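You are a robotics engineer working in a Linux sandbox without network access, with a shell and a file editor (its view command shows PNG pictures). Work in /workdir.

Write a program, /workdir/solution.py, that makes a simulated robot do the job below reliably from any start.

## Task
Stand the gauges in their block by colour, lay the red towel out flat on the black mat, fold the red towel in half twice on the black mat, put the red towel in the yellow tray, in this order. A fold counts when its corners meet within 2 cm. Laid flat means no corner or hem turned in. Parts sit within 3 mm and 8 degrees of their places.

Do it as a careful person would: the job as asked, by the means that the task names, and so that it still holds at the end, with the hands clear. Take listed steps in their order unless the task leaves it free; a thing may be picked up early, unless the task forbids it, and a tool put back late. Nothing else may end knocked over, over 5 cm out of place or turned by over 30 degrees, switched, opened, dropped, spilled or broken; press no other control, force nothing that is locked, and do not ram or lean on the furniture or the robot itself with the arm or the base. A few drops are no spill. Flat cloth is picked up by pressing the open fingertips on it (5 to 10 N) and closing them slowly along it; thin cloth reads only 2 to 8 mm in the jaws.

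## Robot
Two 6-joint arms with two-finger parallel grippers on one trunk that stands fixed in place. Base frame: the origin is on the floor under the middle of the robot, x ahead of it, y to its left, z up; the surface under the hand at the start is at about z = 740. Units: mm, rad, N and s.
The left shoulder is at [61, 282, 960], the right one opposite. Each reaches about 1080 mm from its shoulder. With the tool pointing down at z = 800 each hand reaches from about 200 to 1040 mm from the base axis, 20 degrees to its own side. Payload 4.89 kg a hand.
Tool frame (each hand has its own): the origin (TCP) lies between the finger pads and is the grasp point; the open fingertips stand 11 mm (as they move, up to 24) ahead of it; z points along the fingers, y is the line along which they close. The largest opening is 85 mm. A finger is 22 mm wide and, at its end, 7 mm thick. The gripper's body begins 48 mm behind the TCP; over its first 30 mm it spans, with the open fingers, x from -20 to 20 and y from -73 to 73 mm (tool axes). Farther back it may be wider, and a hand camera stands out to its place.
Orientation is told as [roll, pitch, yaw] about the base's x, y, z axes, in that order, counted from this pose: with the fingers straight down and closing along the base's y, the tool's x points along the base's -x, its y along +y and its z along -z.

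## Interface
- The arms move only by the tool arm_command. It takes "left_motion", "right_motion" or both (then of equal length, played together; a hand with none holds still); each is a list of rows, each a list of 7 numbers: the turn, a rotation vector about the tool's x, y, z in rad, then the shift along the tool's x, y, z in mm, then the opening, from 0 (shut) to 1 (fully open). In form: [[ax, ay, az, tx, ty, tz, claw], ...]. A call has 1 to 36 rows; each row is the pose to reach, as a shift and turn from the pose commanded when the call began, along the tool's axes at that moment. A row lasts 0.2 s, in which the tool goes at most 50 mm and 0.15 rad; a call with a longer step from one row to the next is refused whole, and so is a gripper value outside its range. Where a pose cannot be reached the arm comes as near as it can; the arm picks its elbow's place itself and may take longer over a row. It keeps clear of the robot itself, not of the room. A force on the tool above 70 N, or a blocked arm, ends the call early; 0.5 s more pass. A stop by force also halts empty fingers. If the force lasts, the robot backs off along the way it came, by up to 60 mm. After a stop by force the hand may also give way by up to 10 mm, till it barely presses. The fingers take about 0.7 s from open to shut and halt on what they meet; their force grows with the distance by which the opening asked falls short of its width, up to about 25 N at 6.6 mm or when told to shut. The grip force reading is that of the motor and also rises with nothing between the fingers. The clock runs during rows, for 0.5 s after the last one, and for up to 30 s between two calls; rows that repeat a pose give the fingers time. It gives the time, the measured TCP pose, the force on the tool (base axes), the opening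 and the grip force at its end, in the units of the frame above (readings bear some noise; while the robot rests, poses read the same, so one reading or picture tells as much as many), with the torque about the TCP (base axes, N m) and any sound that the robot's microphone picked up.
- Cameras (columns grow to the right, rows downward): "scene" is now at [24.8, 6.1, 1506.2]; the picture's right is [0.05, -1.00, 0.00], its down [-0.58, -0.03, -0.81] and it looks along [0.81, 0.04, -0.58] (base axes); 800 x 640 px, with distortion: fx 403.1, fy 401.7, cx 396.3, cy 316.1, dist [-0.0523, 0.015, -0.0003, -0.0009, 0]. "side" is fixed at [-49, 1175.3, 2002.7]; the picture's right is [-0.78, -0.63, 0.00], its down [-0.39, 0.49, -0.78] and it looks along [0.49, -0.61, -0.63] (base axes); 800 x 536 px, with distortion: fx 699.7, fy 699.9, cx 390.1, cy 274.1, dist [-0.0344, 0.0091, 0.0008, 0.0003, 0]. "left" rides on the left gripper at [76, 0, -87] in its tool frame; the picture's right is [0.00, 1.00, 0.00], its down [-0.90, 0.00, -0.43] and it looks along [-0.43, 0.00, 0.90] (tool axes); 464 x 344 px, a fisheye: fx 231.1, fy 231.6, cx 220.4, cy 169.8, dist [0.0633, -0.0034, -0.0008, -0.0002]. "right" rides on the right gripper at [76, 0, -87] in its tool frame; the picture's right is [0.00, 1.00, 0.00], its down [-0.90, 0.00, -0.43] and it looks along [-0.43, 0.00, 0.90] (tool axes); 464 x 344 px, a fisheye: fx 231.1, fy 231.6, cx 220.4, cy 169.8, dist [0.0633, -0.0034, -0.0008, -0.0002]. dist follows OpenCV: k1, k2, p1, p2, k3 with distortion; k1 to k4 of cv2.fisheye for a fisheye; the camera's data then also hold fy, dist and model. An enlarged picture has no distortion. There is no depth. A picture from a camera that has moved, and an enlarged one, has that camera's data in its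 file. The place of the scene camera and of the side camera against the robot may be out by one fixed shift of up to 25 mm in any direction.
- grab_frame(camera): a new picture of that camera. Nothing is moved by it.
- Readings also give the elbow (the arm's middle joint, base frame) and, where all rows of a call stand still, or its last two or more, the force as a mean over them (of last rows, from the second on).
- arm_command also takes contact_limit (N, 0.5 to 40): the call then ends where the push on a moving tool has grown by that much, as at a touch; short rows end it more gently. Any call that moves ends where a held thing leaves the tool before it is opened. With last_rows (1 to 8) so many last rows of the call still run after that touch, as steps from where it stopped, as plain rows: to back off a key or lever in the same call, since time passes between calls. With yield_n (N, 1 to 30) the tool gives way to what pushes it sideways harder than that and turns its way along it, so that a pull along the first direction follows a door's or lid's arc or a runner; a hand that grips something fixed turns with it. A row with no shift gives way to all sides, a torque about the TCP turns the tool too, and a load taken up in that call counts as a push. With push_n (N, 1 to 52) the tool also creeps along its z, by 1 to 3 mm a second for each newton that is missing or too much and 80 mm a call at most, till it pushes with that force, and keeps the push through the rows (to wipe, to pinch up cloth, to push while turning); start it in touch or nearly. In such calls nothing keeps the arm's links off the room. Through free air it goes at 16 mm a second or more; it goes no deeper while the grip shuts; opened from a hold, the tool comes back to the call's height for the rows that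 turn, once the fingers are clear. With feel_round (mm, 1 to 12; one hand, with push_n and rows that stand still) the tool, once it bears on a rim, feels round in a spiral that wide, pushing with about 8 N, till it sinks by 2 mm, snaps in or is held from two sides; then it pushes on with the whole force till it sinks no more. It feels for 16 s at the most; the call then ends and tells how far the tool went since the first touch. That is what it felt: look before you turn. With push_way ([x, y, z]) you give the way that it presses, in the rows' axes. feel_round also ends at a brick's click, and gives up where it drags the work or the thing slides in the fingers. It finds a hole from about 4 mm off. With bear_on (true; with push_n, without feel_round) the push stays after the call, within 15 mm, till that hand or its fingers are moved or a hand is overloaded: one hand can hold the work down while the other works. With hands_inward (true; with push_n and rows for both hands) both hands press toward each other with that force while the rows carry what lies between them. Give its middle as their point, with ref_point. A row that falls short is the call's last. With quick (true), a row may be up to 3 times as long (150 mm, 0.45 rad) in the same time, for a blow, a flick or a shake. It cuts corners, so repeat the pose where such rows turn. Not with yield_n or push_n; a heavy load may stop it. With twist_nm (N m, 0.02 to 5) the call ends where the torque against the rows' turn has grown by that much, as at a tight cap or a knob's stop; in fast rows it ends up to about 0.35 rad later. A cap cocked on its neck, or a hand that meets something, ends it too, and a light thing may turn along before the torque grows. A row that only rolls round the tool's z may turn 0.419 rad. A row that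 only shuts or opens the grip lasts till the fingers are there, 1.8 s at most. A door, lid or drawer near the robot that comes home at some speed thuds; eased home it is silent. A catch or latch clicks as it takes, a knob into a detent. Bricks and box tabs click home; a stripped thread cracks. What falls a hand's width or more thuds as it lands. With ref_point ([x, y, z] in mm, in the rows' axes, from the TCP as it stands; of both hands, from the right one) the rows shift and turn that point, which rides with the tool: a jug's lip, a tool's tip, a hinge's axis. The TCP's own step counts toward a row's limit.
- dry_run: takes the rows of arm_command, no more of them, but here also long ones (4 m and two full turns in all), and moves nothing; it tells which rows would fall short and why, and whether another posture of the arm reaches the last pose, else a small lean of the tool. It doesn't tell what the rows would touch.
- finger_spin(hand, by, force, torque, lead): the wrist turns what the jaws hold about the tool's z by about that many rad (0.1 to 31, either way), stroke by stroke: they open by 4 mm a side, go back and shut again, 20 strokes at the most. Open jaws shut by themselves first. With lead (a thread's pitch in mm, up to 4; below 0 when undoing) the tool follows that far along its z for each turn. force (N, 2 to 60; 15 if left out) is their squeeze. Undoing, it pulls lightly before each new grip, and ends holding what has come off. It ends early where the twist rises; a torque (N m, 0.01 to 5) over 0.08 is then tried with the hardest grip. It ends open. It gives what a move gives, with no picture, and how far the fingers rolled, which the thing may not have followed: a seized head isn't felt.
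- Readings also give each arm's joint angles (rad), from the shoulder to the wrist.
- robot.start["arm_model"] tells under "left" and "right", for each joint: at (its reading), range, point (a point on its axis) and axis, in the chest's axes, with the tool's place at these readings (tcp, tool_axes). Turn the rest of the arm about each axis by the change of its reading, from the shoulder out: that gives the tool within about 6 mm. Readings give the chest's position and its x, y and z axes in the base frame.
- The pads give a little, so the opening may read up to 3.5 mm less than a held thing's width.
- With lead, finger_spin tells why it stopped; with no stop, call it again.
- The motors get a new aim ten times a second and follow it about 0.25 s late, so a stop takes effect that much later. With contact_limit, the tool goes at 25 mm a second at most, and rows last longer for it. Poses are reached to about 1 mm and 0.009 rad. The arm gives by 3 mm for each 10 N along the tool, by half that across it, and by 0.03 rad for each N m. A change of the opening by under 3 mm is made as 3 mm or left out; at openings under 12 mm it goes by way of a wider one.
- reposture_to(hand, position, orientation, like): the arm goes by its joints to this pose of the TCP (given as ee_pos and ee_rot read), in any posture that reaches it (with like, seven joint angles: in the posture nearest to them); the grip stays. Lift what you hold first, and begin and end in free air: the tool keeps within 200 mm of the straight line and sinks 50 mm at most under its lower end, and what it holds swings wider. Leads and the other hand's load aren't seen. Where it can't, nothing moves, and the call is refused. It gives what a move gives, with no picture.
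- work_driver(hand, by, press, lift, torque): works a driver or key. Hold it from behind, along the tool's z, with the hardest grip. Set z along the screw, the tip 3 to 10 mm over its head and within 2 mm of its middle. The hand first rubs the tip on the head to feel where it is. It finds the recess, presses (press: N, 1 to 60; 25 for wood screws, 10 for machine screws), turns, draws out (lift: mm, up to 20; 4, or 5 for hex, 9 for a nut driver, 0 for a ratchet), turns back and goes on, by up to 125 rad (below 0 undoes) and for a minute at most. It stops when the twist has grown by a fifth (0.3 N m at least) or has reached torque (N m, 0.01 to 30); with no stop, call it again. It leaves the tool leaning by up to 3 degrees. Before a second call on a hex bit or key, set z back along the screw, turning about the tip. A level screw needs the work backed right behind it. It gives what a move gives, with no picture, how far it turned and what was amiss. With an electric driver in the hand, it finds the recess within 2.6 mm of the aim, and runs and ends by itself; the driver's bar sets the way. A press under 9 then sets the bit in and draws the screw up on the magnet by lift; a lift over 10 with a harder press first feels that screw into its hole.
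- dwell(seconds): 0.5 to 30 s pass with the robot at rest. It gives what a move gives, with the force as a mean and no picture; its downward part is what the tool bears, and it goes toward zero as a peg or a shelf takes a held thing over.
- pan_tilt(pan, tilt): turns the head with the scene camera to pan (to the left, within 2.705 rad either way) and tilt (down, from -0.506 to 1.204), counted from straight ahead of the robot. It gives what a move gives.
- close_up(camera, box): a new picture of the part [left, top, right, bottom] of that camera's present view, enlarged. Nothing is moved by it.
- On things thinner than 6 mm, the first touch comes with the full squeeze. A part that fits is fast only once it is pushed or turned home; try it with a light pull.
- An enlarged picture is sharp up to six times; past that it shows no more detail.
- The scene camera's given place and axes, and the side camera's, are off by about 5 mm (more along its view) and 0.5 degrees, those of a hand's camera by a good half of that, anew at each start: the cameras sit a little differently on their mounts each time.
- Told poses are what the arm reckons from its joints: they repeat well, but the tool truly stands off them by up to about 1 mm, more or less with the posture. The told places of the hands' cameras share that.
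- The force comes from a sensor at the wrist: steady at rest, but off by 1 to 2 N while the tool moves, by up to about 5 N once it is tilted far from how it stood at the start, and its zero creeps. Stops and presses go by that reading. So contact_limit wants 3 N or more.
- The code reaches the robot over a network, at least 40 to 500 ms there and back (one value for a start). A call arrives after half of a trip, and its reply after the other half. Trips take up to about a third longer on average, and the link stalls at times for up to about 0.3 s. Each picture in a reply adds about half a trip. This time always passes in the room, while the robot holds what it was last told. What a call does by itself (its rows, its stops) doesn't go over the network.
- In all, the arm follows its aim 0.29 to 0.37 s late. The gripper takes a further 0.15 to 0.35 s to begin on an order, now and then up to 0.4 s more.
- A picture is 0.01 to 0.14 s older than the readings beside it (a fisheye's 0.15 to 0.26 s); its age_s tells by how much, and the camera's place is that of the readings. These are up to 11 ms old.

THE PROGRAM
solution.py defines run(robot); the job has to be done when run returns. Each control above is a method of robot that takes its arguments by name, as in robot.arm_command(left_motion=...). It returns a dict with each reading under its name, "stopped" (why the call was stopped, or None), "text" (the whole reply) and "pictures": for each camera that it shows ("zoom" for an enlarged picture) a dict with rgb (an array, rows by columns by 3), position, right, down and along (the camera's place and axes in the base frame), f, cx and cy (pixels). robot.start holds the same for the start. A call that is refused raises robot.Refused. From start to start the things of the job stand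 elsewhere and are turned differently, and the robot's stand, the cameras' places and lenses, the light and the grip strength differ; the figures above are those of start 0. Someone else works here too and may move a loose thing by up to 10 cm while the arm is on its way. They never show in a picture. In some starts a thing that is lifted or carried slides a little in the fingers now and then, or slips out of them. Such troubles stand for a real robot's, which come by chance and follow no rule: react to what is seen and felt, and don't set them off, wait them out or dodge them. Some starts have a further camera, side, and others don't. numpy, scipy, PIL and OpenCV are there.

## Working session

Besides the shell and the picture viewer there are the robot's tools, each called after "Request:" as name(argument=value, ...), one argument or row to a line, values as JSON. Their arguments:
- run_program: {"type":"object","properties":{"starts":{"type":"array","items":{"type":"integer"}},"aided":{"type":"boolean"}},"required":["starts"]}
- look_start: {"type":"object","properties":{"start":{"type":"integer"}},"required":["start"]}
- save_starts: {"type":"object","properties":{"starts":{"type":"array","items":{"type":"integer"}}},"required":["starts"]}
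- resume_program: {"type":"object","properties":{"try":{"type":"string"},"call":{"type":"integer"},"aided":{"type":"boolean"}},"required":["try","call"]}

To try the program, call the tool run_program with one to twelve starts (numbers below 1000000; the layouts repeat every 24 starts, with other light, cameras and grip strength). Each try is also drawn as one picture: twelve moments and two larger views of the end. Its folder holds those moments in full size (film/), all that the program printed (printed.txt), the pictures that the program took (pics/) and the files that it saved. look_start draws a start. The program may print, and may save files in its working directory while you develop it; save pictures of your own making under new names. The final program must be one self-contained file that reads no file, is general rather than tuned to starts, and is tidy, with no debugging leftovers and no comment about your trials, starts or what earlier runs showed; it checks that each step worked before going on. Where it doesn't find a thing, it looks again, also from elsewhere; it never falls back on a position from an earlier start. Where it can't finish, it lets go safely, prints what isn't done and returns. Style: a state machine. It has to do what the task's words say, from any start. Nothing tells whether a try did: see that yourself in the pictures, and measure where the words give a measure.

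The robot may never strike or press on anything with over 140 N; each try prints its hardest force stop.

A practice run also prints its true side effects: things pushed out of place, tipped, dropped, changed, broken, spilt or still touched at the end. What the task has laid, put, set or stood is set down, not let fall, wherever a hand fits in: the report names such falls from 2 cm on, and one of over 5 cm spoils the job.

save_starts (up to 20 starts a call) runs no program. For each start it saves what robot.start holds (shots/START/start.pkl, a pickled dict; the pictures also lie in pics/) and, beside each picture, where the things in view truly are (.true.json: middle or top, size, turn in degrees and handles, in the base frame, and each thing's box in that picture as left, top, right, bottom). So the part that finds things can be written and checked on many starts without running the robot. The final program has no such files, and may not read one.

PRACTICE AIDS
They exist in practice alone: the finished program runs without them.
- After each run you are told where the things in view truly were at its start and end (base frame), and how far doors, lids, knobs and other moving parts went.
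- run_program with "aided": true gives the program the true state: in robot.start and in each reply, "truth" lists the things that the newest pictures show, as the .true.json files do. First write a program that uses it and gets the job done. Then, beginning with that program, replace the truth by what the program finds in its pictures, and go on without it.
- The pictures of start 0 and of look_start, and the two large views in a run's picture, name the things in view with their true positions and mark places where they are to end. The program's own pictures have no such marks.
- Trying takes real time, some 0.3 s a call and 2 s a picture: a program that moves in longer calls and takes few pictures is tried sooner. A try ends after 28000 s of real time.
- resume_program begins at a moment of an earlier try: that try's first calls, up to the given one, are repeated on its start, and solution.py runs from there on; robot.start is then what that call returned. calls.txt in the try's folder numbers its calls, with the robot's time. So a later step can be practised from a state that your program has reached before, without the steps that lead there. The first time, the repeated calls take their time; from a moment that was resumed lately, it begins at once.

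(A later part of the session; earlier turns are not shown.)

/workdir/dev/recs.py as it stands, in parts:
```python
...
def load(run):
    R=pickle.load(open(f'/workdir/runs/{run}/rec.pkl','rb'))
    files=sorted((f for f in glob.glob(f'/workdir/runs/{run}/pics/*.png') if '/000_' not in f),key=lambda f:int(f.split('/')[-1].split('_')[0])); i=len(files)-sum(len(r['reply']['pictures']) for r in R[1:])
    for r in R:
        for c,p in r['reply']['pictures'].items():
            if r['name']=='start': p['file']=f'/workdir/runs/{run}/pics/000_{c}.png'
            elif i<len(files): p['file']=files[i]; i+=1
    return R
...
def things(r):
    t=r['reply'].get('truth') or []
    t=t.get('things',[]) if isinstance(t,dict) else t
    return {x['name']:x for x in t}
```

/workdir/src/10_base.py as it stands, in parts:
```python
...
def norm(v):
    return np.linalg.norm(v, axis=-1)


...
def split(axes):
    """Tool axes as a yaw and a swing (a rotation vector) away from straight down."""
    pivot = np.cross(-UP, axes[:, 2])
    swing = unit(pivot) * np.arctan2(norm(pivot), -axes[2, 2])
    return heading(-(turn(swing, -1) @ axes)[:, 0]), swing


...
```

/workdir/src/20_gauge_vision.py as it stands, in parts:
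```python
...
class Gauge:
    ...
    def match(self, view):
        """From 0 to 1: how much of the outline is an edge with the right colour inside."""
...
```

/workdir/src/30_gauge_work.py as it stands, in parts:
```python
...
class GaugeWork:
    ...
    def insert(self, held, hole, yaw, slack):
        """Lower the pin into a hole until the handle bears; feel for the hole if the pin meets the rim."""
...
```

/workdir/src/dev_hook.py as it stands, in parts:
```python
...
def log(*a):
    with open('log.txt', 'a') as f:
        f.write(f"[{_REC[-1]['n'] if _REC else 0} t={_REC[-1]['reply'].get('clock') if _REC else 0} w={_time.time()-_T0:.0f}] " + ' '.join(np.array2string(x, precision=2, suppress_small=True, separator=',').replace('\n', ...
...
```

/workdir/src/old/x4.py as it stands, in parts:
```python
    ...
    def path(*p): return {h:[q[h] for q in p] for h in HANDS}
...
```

```bash
cd /workdir; cat src/20_gauge_vision.py
```

```text
# ---------------------------------------------------------------- seeing the gauge set

PIN_RADIUS = {"red": 2.5, "orange": 3.0, "yellow": 4.0, "green": 5.0, "blue": 6.0, "black": 7.0}
COLOURS = tuple(PIN_RADIUS)
PIN_LENGTH = 20.0
HANDLE_HALF = 20.0
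HANDLE_RADIUS = 10.5
HANDLE_FLAT = 9.7
TIP = HANDLE_HALF + PIN_LENGTH
HOLE_GRID = np.array([[x, y, 0.0] for x in (27, -27) for y in (50, 0, -50)])
RING_WIDTH = 4.5
STAND_HOLE = 8.0
UNTILTED = (0.03, 0.03, 1e6, 1e8, 1e8, 8)


class Plate:
    """The gauge block or the drip stand: a box with six holes in its top."""

    def __init__(self, name, half, height, radii):
        self.name, self.half, self.radii = name, np.array(half, float), np.array(radii, float)
        self.top, self.yaw = vec(0, 0, TABLE + height), 0.0

    def holes(self):
        return self.top + HOLE_GRID @ turn(UP, self.yaw).T

    def distance(self, points):
        """Distance of points from the box, below zero inside it."""
        local = (points - self.top) @ turn(UP, self.yaw)
        over = np.concatenate([abs(local[..., :2]) - self.half, local[..., 2:]], -1)
        return norm(np.maximum(over, 0)) + np.minimum(over.max(-1), 0)

    def search(self, views, low, high, yaws):
        """Slide the outline over the pictures; returns how well the best place fits."""
        step, span = 1.5, 69
        grid = level_grid(np.array(low) - span * step, np.array(high) + span * step, step, self.top[2])
        seen = sum(v.shows(grid) for v in views)
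        fit = sum(v.read(v.likeness(self.name), grid) for v in views) / np.maximum(seen, 1)
        fit = np.where(seen > 0, fit - 0.5, 0).astype(np.float32)
        patch = level_grid([-span * step] * 2, [(span + 0.5) * step] * 2, step, 0)
        best = -np.inf
        for yaw in yaws:
            local = patch @ turn(UP, yaw)
            edge = (abs(local[..., :2]) - self.half).max(-1)
            hole = (norm(local[..., None, :] - HOLE_GRID) - self.radii).min(-1)
            shape = np.where(hole < 0, -3.0, np.where(edge < 0, 1.0, -1.0 * (edge < 8))).astype(np.float32)
            scores = cv2.matchTemplate(fit, shape, cv2.TM_CCORR) / (0.5 * abs(shape).sum())
            i, j = np.unravel_index(scores.argmax(), scores.shape)
            if scores[i, j] > best:
                best, self.top, self.yaw = scores[i, j], grid[i + span, j + span].copy(), yaw
        return best


def new_block():
    return Plate("wood", (56, 82), 28, [PIN_RADIUS[c] + RING_WIDTH for c in COLOURS])


def new_stand():
    return Plate("stand", (45, 78), 24, [STAND_HOLE] * 6)


def find_circle(view, image, centre, radius, reach=3.5):
    """The middle of a level disc that is bright in the image, or None if it is hidden."""
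    spokes = np.array([way(a) for a in np.arange(40) * np.pi / 20])
    centre, wanted = centre.copy(), radius
    for span in (reach, 2.0, 1.2):
        offsets, strength = find_edges(view, image, centre + spokes * radius, spokes, span)
        slopes = np.c_[spokes[:, :2], np.ones(40)]
        change, trust = solve_robustly(slopes, offsets, strength, span / 4, [0.01, 0.01, 0.5])
        centre[:2] += change[:2]
        radius += change[2]
    whole = np.mean((trust > 0.5 * strength) & (strength > 0.12)) > 0.8
    return centre if whole and abs(radius - wanted) < 1.2 else None


def find_rings(view, block):
    """The pixels of the block's coloured rings, by their number."""
    rings = {}
    for i, (colour, hole) in enumerate(zip(COLOURS, block.holes())):
        centre = find_circle(view, view.likeness(colour), hole, block.radii[i])
        if centre is not None:
            rings[i] = view.pixel(centre)
    return rings


def calibrate(views, block):
    """Fit the block's pose and the hand camera's true seat to the rings seen from several sides."""
    sightings = []
    for view in views:
        rough = new_block()
        rough.search([view], block.top[:2] - 15, block.top[:2] + 15, [block.yaw])
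        sightings.append(find_rings(view, rough))
    if sum(len(rings) >= 4 for rings in sightings) < 3:
        raise Retry("the rings on the gauge block are not in clear view")
    height = block.top[2]

    def misses(x):
        block.top, block.yaw = x[:3].copy(), x[3]
        parts = [x[4:7] / 40, x[7:] * 12, [(x[2] - height) / 1.5]]
        for view, rings in zip(views, sightings):
            view.mount(x[4:])
            for i, pixel in rings.items():
                parts.append(np.cross(block.holes()[i] - view.place, view.ray(pixel)))
        return np.hstack(parts)

    for _ in range(2):
        fit = optimize.least_squares(misses, vec(block.top, block.yaw, np.zeros(6)), loss="soft_l1",
                                     f_scale=0.4, x_scale=[1, 1, 1, 0.01, 1, 1, 1, 0.01, 0.01, 0.01])
        spread = np.sqrt(np.mean(misses(fit.x)[7:] ** 2))
        sightings = [find_rings(view, block) for view in views]
    if spread > 1.0:
        raise Retry("the views of the gauge block do not agree")
    return fit.x[4:], spread


def refine_stand(views, stand):
    """Fit the drip stand to its open holes; returns their numbers."""
    for reach in (4.5, 2.5):
        found = [(i, find_circle(v, v.likeness("black"), hole, STAND_HOLE, reach))
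                 for v in views for i, hole in enumerate(stand.holes())]
        found = [(i, centre) for i, centre in found if centre is not None]
        if not found:
            return set()
        arms = (stand.holes() - stand.top)[[i for i, _ in found]]
        misses = np.array([centre for _, centre in found]) - stand.top - arms
        slopes = np.array([row for a in arms for row in ([1, 0, -a[1]], [0, 1, a[0]])])
        change, _ = solve_robustly(slopes, misses[:, :2].ravel(), np.ones(len(slopes)), 1.0, [0.01, 0.01, 50])
        stand.top[:2] += change[:2]
        stand.yaw += change[2]
    return {i for i, _ in found}


class Gauge:
    """A pin gauge: the middle of its eight-sided handle, and axes whose z runs from pin to handle."""

    CORNERS = np.array([way((k + 0.5) * np.pi / 4) * HANDLE_RADIUS + UP * z
                        for z in (-HANDLE_HALF, HANDLE_HALF) for k in range(8)])

    def __init__(self, colour, centre, axis, roll=0.0):
        self.colour, self.centre, self.score = colour, np.array(centre, float), 0.0
        self.axes = turn(UP, heading(axis)) @ turn([0, 1, 0], np.arccos(axis[2])) @ turn(UP, roll)

    @property
    def axis(self):
        return self.axes[:, 2]

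    @property
    def tilt(self):
        return float(np.arccos(np.clip(self.axis[2], -1, 1)))

    def distance(self, points):
        """Distance of points from the handle and the pin."""
        local = (points - self.centre) @ self.axes
        out, along = norm(local[..., :2]), local[..., 2]
        parts = [np.stack([out - radius, abs(along - middle) - half], -1) for radius, middle, half in (
            (HANDLE_RADIUS, 0, HANDLE_HALF), (PIN_RADIUS[self.colour], -TIP + PIN_LENGTH / 2, PIN_LENGTH / 2))]
        return np.min([norm(np.maximum(p, 0)) + np.minimum(p.max(-1), 0) for p in parts], axis=0)

    def outline(self, view):
        """Points on the handle's outline as the camera sees it, and their outward normals."""
        corners = self.centre + self.CORNERS @ self.axes.T
        hull = corners[cv2.convexHull(view.pixel(corners).astype(np.float32), returnPoints=False)[:, 0]]
        ends = np.roll(hull, -1, axis=0)
        normals = unit(np.cross(hull - view.place, ends - hull))
        normals *= np.sign(np.sum(normals * (hull - self.centre), axis=1, keepdims=True))
        sight = unit(self.centre - view.place)
        counts = np.maximum(1, norm(np.cross(ends - hull, sight)) / 2.2).astype(int)
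        side = np.repeat(np.arange(len(hull)), counts)
        share = np.hstack([(np.arange(n) + 0.5) / n for n in counts])[:, None]
        return hull[side] * (1 - share) + ends[side] * share, normals[side]

    def fit(self, views, reaches, damping=(0.03, 0.03, 0.03, 8, 8, 8)):
        """Draw the outline onto the edges of its colour, and score the result."""
        for reach in reaches:
            slopes, misses, weights = [], [], []
            for view in views:
                points, normals = self.outline(view)
                offsets, strength = find_edges(view, view.likeness(self.colour), points, normals, reach)
                slopes.append(np.c_[normals, np.cross(points - self.centre, normals)])
                misses.append(offsets)
                weights.append(np.minimum(strength, 0.4))
            change, _ = solve_robustly(np.vstack(slopes), np.hstack(misses), np.hstack(weights),
                                       reach / 2.5, damping)
            self.centre = self.centre + change[:3]
            self.axes = Rotation.from_rotvec(change[3:]).as_matrix() @ self.axes
        self.score = float(np.mean([self.match(view) for view in views]))
        return self

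    def match(self, view):
        """From 0 to 1: how much of the outline is an edge with the right colour inside."""
        image = view.likeness(self.colour)
        points, normals = self.outline(view)
        inner = view.read(image, points - normals * 1.3)
        outer = view.read(image, points + normals * 1.3, 1.0)
        core = view.read(image, self.centre + (points - self.centre) * np.array([0.2, 0.6])[:, None, None])
        return np.mean(ramp(inner - outer, 0.03, 0.3)) * np.mean(ramp(core, 0.2, 0.5))

    def pin_evidence(self, views, end):
        """How clearly a steel pin shows at one end (+1 or -1) of the handle."""
        radius, total = PIN_RADIUS[self.colour], 0.0
        for view in views:
            across = unit(np.cross(self.axis, self.centre - view.place))
            along = self.centre + np.outer(np.linspace(TIP - 14, TIP - 3, 12), self.axis * end)
            grid = along[:, None] + np.outer(np.linspace(-radius - 1.5, radius + 1.5, 25), across)
            shade = np.median(view.read(np.log(view.rgb.min(2) + 8.0).astype(np.float32), grid, 4.0), axis=0)
            total += abs(np.diff(shade)).sum() - abs(shade[0] - shade[-1])
        return total

    def settle(self, views, plates):
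        """Decide which end bears the pin."""
        if abs(self.axis[2]) > 0.35:
            flip = self.axis[2] < 0
            if self.centre[2] < TABLE + HANDLE_HALF + 5 and abs(self.axis[2]) > 0.9:
                flip = not flip
        else:
            room = [min(p.distance(self.centre + self.axis * end * (TIP - 2)) for p in plates) for end in (1, -1)]
            if min(room) < -1 < max(room):
                flip = room[0] > room[1]
            else:
                flip = self.pin_evidence(views, 1) > self.pin_evidence(views, -1)
        if flip:
            self.axes = self.axes * [1, -1, -1]
        return self

    def sharpen(self, views):
        """The best fit from several rolls of the handle about its axis."""
        tries = [Gauge(self.colour, self.centre, self.axis, roll).fit(views, (3, 2, 1.5, 1.5))
                 for roll in np.arange(4) * np.pi / 16]
        return max(tries, key=lambda g: g.score)

    def supported(self, plates):
        """Whether the gauge touches the table or a plate, without reaching into one."""
        points = self.centre + np.vstack([self.CORNERS, self.CORNERS * [1, 1, 0]]) @ self.axes.T
        gaps = [points[:, 2] - TABLE] + [plate.distance(points) for plate in plates]
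        return -4 < np.min(gaps) and min(np.min(gaps), self.centre[2] - self.axis[2] * TIP - TABLE - 4) < 5

    def rest(self, views, plates):
        """A gauge that stands or lies has a known tilt and height: fit only what is left."""
        under = [p.top[2] for p in plates if p.distance(vec(self.centre[:2], TABLE)) < 0]
        floor = under[0] if under else TABLE
        if self.tilt < 0.25:
            axis, height = UP, floor + (HANDLE_HALF if under else TIP)
            rolls = np.arange(4) * np.pi / 16
        elif abs(self.tilt - np.pi / 2) < 0.3:
            axis, height = way(heading(self.axis)), floor + HANDLE_FLAT + 0.3
            rolls = [0.0]
        else:
            return self
        if abs(self.centre[2] - height) > 8:
            return self
        tries = [Gauge(self.colour, vec(self.centre[:2], height), axis, roll)
                 .fit(views, (4, 3, 2, 1.5, 1.5), UNTILTED) for roll in rolls]
        return max(tries, key=lambda g: g.score)


def find_gauge(colour, views, low, high, plates):
    """Search a part of the table for one gauge; returns the best fit, or None."""
    step = 3.0
    levels = np.stack([level_grid(low, high, step, TABLE + z) for z in (10, 22, 34, 44, 56, 68)])
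    shown = np.array([view.shows(levels) for view in views])
    layers = np.array([view.read(view.likeness(colour), levels) for view in views])
    solid = np.where(shown, layers, 1).min(0) * (shown.sum(0) >= 2)
    for plate in plates:
        solid[plate.distance(levels) < 4] = 0
    lumps = ndimage.gaussian_filter(solid, (0.6, 2, 2), mode="nearest")
    if colour == "black":
        lumps -= 0.9 * ndimage.grey_opening(lumps, size=(1, 17, 17))
    axes = [UP] + [way(a) for a in np.arange(6) * np.pi / 6]
    axes += [unit(way(a) + UP) for a in np.arange(8) * np.pi / 4]
    fits, first = [], lumps.max()
    for _ in range(6):
        peak = np.unravel_index(lumps.argmax(), lumps.shape)
        if lumps[peak] < max(0.12, 0.35 * first) or any(g.score > 0.8 for g in fits):
            break
        seed = levels[peak]
        lumps[norm(levels - seed) < 25] = 0
        near = [view for view in views if view.shows(seed, 5)]
        tries = [Gauge(colour, seed, axis).fit(near, (10, 8, 6, 4, 3)) for axis in axes]
        best = max(tries, key=lambda g: g.score).sharpen(near).settle(near, plates).rest(near, plates)
        lying = [Gauge(colour, vec(seed[:2], TABLE + HANDLE_FLAT + 0.3), axis).fit(near, (10, 8, 6, 4), UNTILTED)
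                 for axis in axes[1:7]]
        lying = max(lying, key=lambda g: g.score).settle(near, plates).rest(near, plates)
        fits += [gauge for gauge in (best, lying) if gauge.supported(plates)]
    best = max(fits, key=lambda g: g.score - 0.15 * (0.1 < g.tilt < 1.5), default=None)
    return best if best and best.score > 0.35 else None
```

```bash
cd /workdir; cat dev/calls.py; python3 dev/calls.py 030_start27 99 106 t;  python3 dev/calls.py 030_start27 114 119 t; python3 dev/calls.py 030_start27 76 81 t
```

```text
import sys; sys.path.insert(0,'/workdir/dev'); import recs, numpy as np
R=recs.load(sys.argv[1])
for r in R[int(sys.argv[2]):int(sys.argv[3])+1]:
    p=r['reply']; t=recs.things(r).get('red towel'); a=r['args']
    if r['name']!='arm_command': print(r['n'],r['name']); continue
    o=f"{r['n']} "+' '.join(f"{k[:4]}={len(v) if 'motion' in k else v}" for k,v in a.items() if k!='push_way')
    for h in ('left','right'):
        if h+'_motion' in a: o+=f" {h[0].upper()}{[round(v) for v in p[h+'_ee_pos']]} w{p[h+'_grip_width']} F{[round(v) for v in p[h+'_wrist_force']]}"
    if t and len(sys.argv)>4: o+=' '+str(np.array(t['own_corners']).astype(int).tolist())
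    extra=[l for l in p['text'].split('\n') if not any(l.startswith(k) for k in ('clock','left_','right_','chest','head','left joints','right joints','truth'))]
    print(o.replace(', ',','),' | '.join(extra)[:330])
99 left=3 righ=3 L[826,274,779] w2.3 F[1,0,0] R[817,-6,778] w2.3 F[0,0,0] [[961,-32,750],[969,295,743],[697,304,743],[674,-23,743]] 
100 left=7 righ=7 L[825,275,950] w2.3 F[0,0,0] R[817,-5,950] w2.3 F[0,0,0] [[833,-30,781],[827,292,780],[829,302,794],[824,-24,783]] 
101 left=24 righ=24 L[813,270,784] w2.3 F[0,0,0] R[813,-10,784] w2.3 F[0,0,0] [[684,-37,743],[682,290,748],[683,296,752],[669,-29,743]] 
102 left=7 righ=7 L[813,270,785] w85.1 F[0,0,0] R[813,-10,784] w85.1 F[0,0,0] [[684,-37,743],[682,290,748],[682,296,752],[669,-29,743]] 
103 left=4 righ=4 L[812,271,854] w85.1 F[1,0,0] R[813,-10,854] w85.1 F[0,-1,0] [[684,-37,743],[682,290,748],[682,296,752],[669,-29,743]] 
104 righ=16 R[491,-591,1020] w85.1 F[0,0,0] [[684,-37,743],[682,290,748],[682,296,752],[669,-29,743]] 
105 left=16 L[751,131,977] w85.1 F[2,1,0] [[684,-37,743],[682,290,748],[682,296,752],[669,-29,743]] 
106 close_up
114 left=3 righ=3 L[825,127,779] w2.1 F[0,1,0] R[681,135,780] w3.7 F[0,0,-1] [[673,-15,743],[672,264,748],[677,266,749],[669,-2,743]] 
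115 close_up
116 close_up
117 left=25 righ=25 L[819,7,781] w2.1 F[0,1,1] R[675,15,783] w3.7 F[0,0,0] [[681,158,749],[678,145,750],[668,146,744],[679,116,744]] 
118 left=7 righ=7 L[819,7,781] w85.1 F[1,0,0] R[675,15,782] w85.1 F[0,0,0] [[681,158,749],[678,146,750],[669,147,743],[679,116,745]] 
119 left=4 righ=4 L[819,7,851] w85.1 F[0,0,-1] R[675,15,852] w85.1 F[-1,0,-1] [[681,158,749],[678,146,750],[669,147,743],[679,116,745]] 
76 left=10 righ=10 L[780,248,1124] w2.1 F[0,-1,0] R[777,12,1125] w2.3 F[0,-1,0] [[758,-18,812],[747,267,804],[779,266,1094],[779,0,1099]] 
77 left=14 righ=14 cont=3 L[780,280,1124] w2.1 F[0,-1,0] R[777,-22,1124] w2.3 F[0,2,0] [[779,-23,808],[761,273,802],[779,295,1094],[780,-33,1099]] stopped in row 13 (right hand): the force on the tool changed by as much as was asked; the commanded pose now lies on the row's line, as far along as the tool got
78 close_up
79 left=35 righ=35 L[639,280,784] w2.1 F[1,0,0] R[636,-17,786] w2.3 F[1,0,-1] [[930,-32,748],[936,291,743],[639,296,754],[636,-30,761]] 
80 left=7 righ=7 L[639,280,784] w85.1 F[1,0,0] R[636,-18,786] w85.1 F[1,0,-1] [[930,-32,748],[936,291,743],[624,294,744],[620,-28,741]] 
81 left=4 righ=4 L[639,280,853] w85.1 F[0,0,-1] R[637,-18,856] w85.1 F[0,0,-1] [[930,-32,748],[936,291,743],[624,294,744],[620,-28,741]] 
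```

```bash
cd /workdir; cat > dev/q2.py <<'E'
import sys,glob,re; sys.path.insert(0,'/workdir/dev'); import recs, numpy as np
for d in sorted(glob.glob(f'/workdir/runs/{sys.argv[1]}_start*')):
    run=d.split('/')[-1]; R=recs.load(run); out=[]
    for l in open(d+'/log.txt'):
        m=re.match(r'\[(\d+) .*?\] tail (\S+)',l)
        if m:
            r=R[int(m[1])]; t=np.array(recs.things(r)['red towel']['own_corners'])
            p=[x['reply']['right_ee_pos'] for x in R[:int(m[1])+1] if 'right_ee_pos' in x['reply']][-1]; p=np.array(p)-[0,0,24]
            dd=np.linalg.norm(t-p,axis=1); out.append(f"{m[1]}:{float(m[2]):.0f}/{dd.min():.0f}/{dd.max():.0f}")
        m=re.match(r'\[(\d+) .*?\] outline \w+ (\S+)',l)
        if 'stretched' in l: out.append('LAY')
        elif m and out and out[-1]=='LAY': out[-1]='LAY='+m[2]
    print(run[4:],' '.join(out))
E
python3 dev/q2.py 030
```

```text
start24 31:392/23/393 42:397/23/379 53:395/16/397 LAY=0.86
start25 32:348/25/329 44:396/23/397 55:406/22/403 LAY=0.38 87:330/69/319 98:406/14/407 LAY=0.78 LAY=0.86
start26 32:342/64/344 43:404/24/406 LAY=0.95 126:306/86/306 137:399/22/400 148:387/24/383 LAY=0.81 220:348/39/312 231:455/12/453 LAY=0.86
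start27 40:365/35/364 51:390/42/388 62:428/14/428 LAY=0.97
start28 32:313/32/305 43:318/25/304 64:334/96/333 75:380/15/374 86:393/22/379 LAY=0.64 LAY=0.98
start32 31:375/25/372 42:381/7/381 53:390/25/368 LAY=0.82
start35 32:328/99/326 43:415/22/414 LAY=0.97
start37 31:374/21/369 42:385/13/384 62:381/37/375 73:402/20/402 LAY=0.94 LAY=0.52
start38 32:335/128/335 43:378/15/336 54:342/19/313 84:410/21/410 104:404/29/403 LAY=0.47
start40 31:403/24/404 LAY=0.79 LAY=0.84
start42 32:372/43/372 52:395/25/386 63:438/11/437 LAY=0.98
start46 32:381/29/378 43:390/24/379
```

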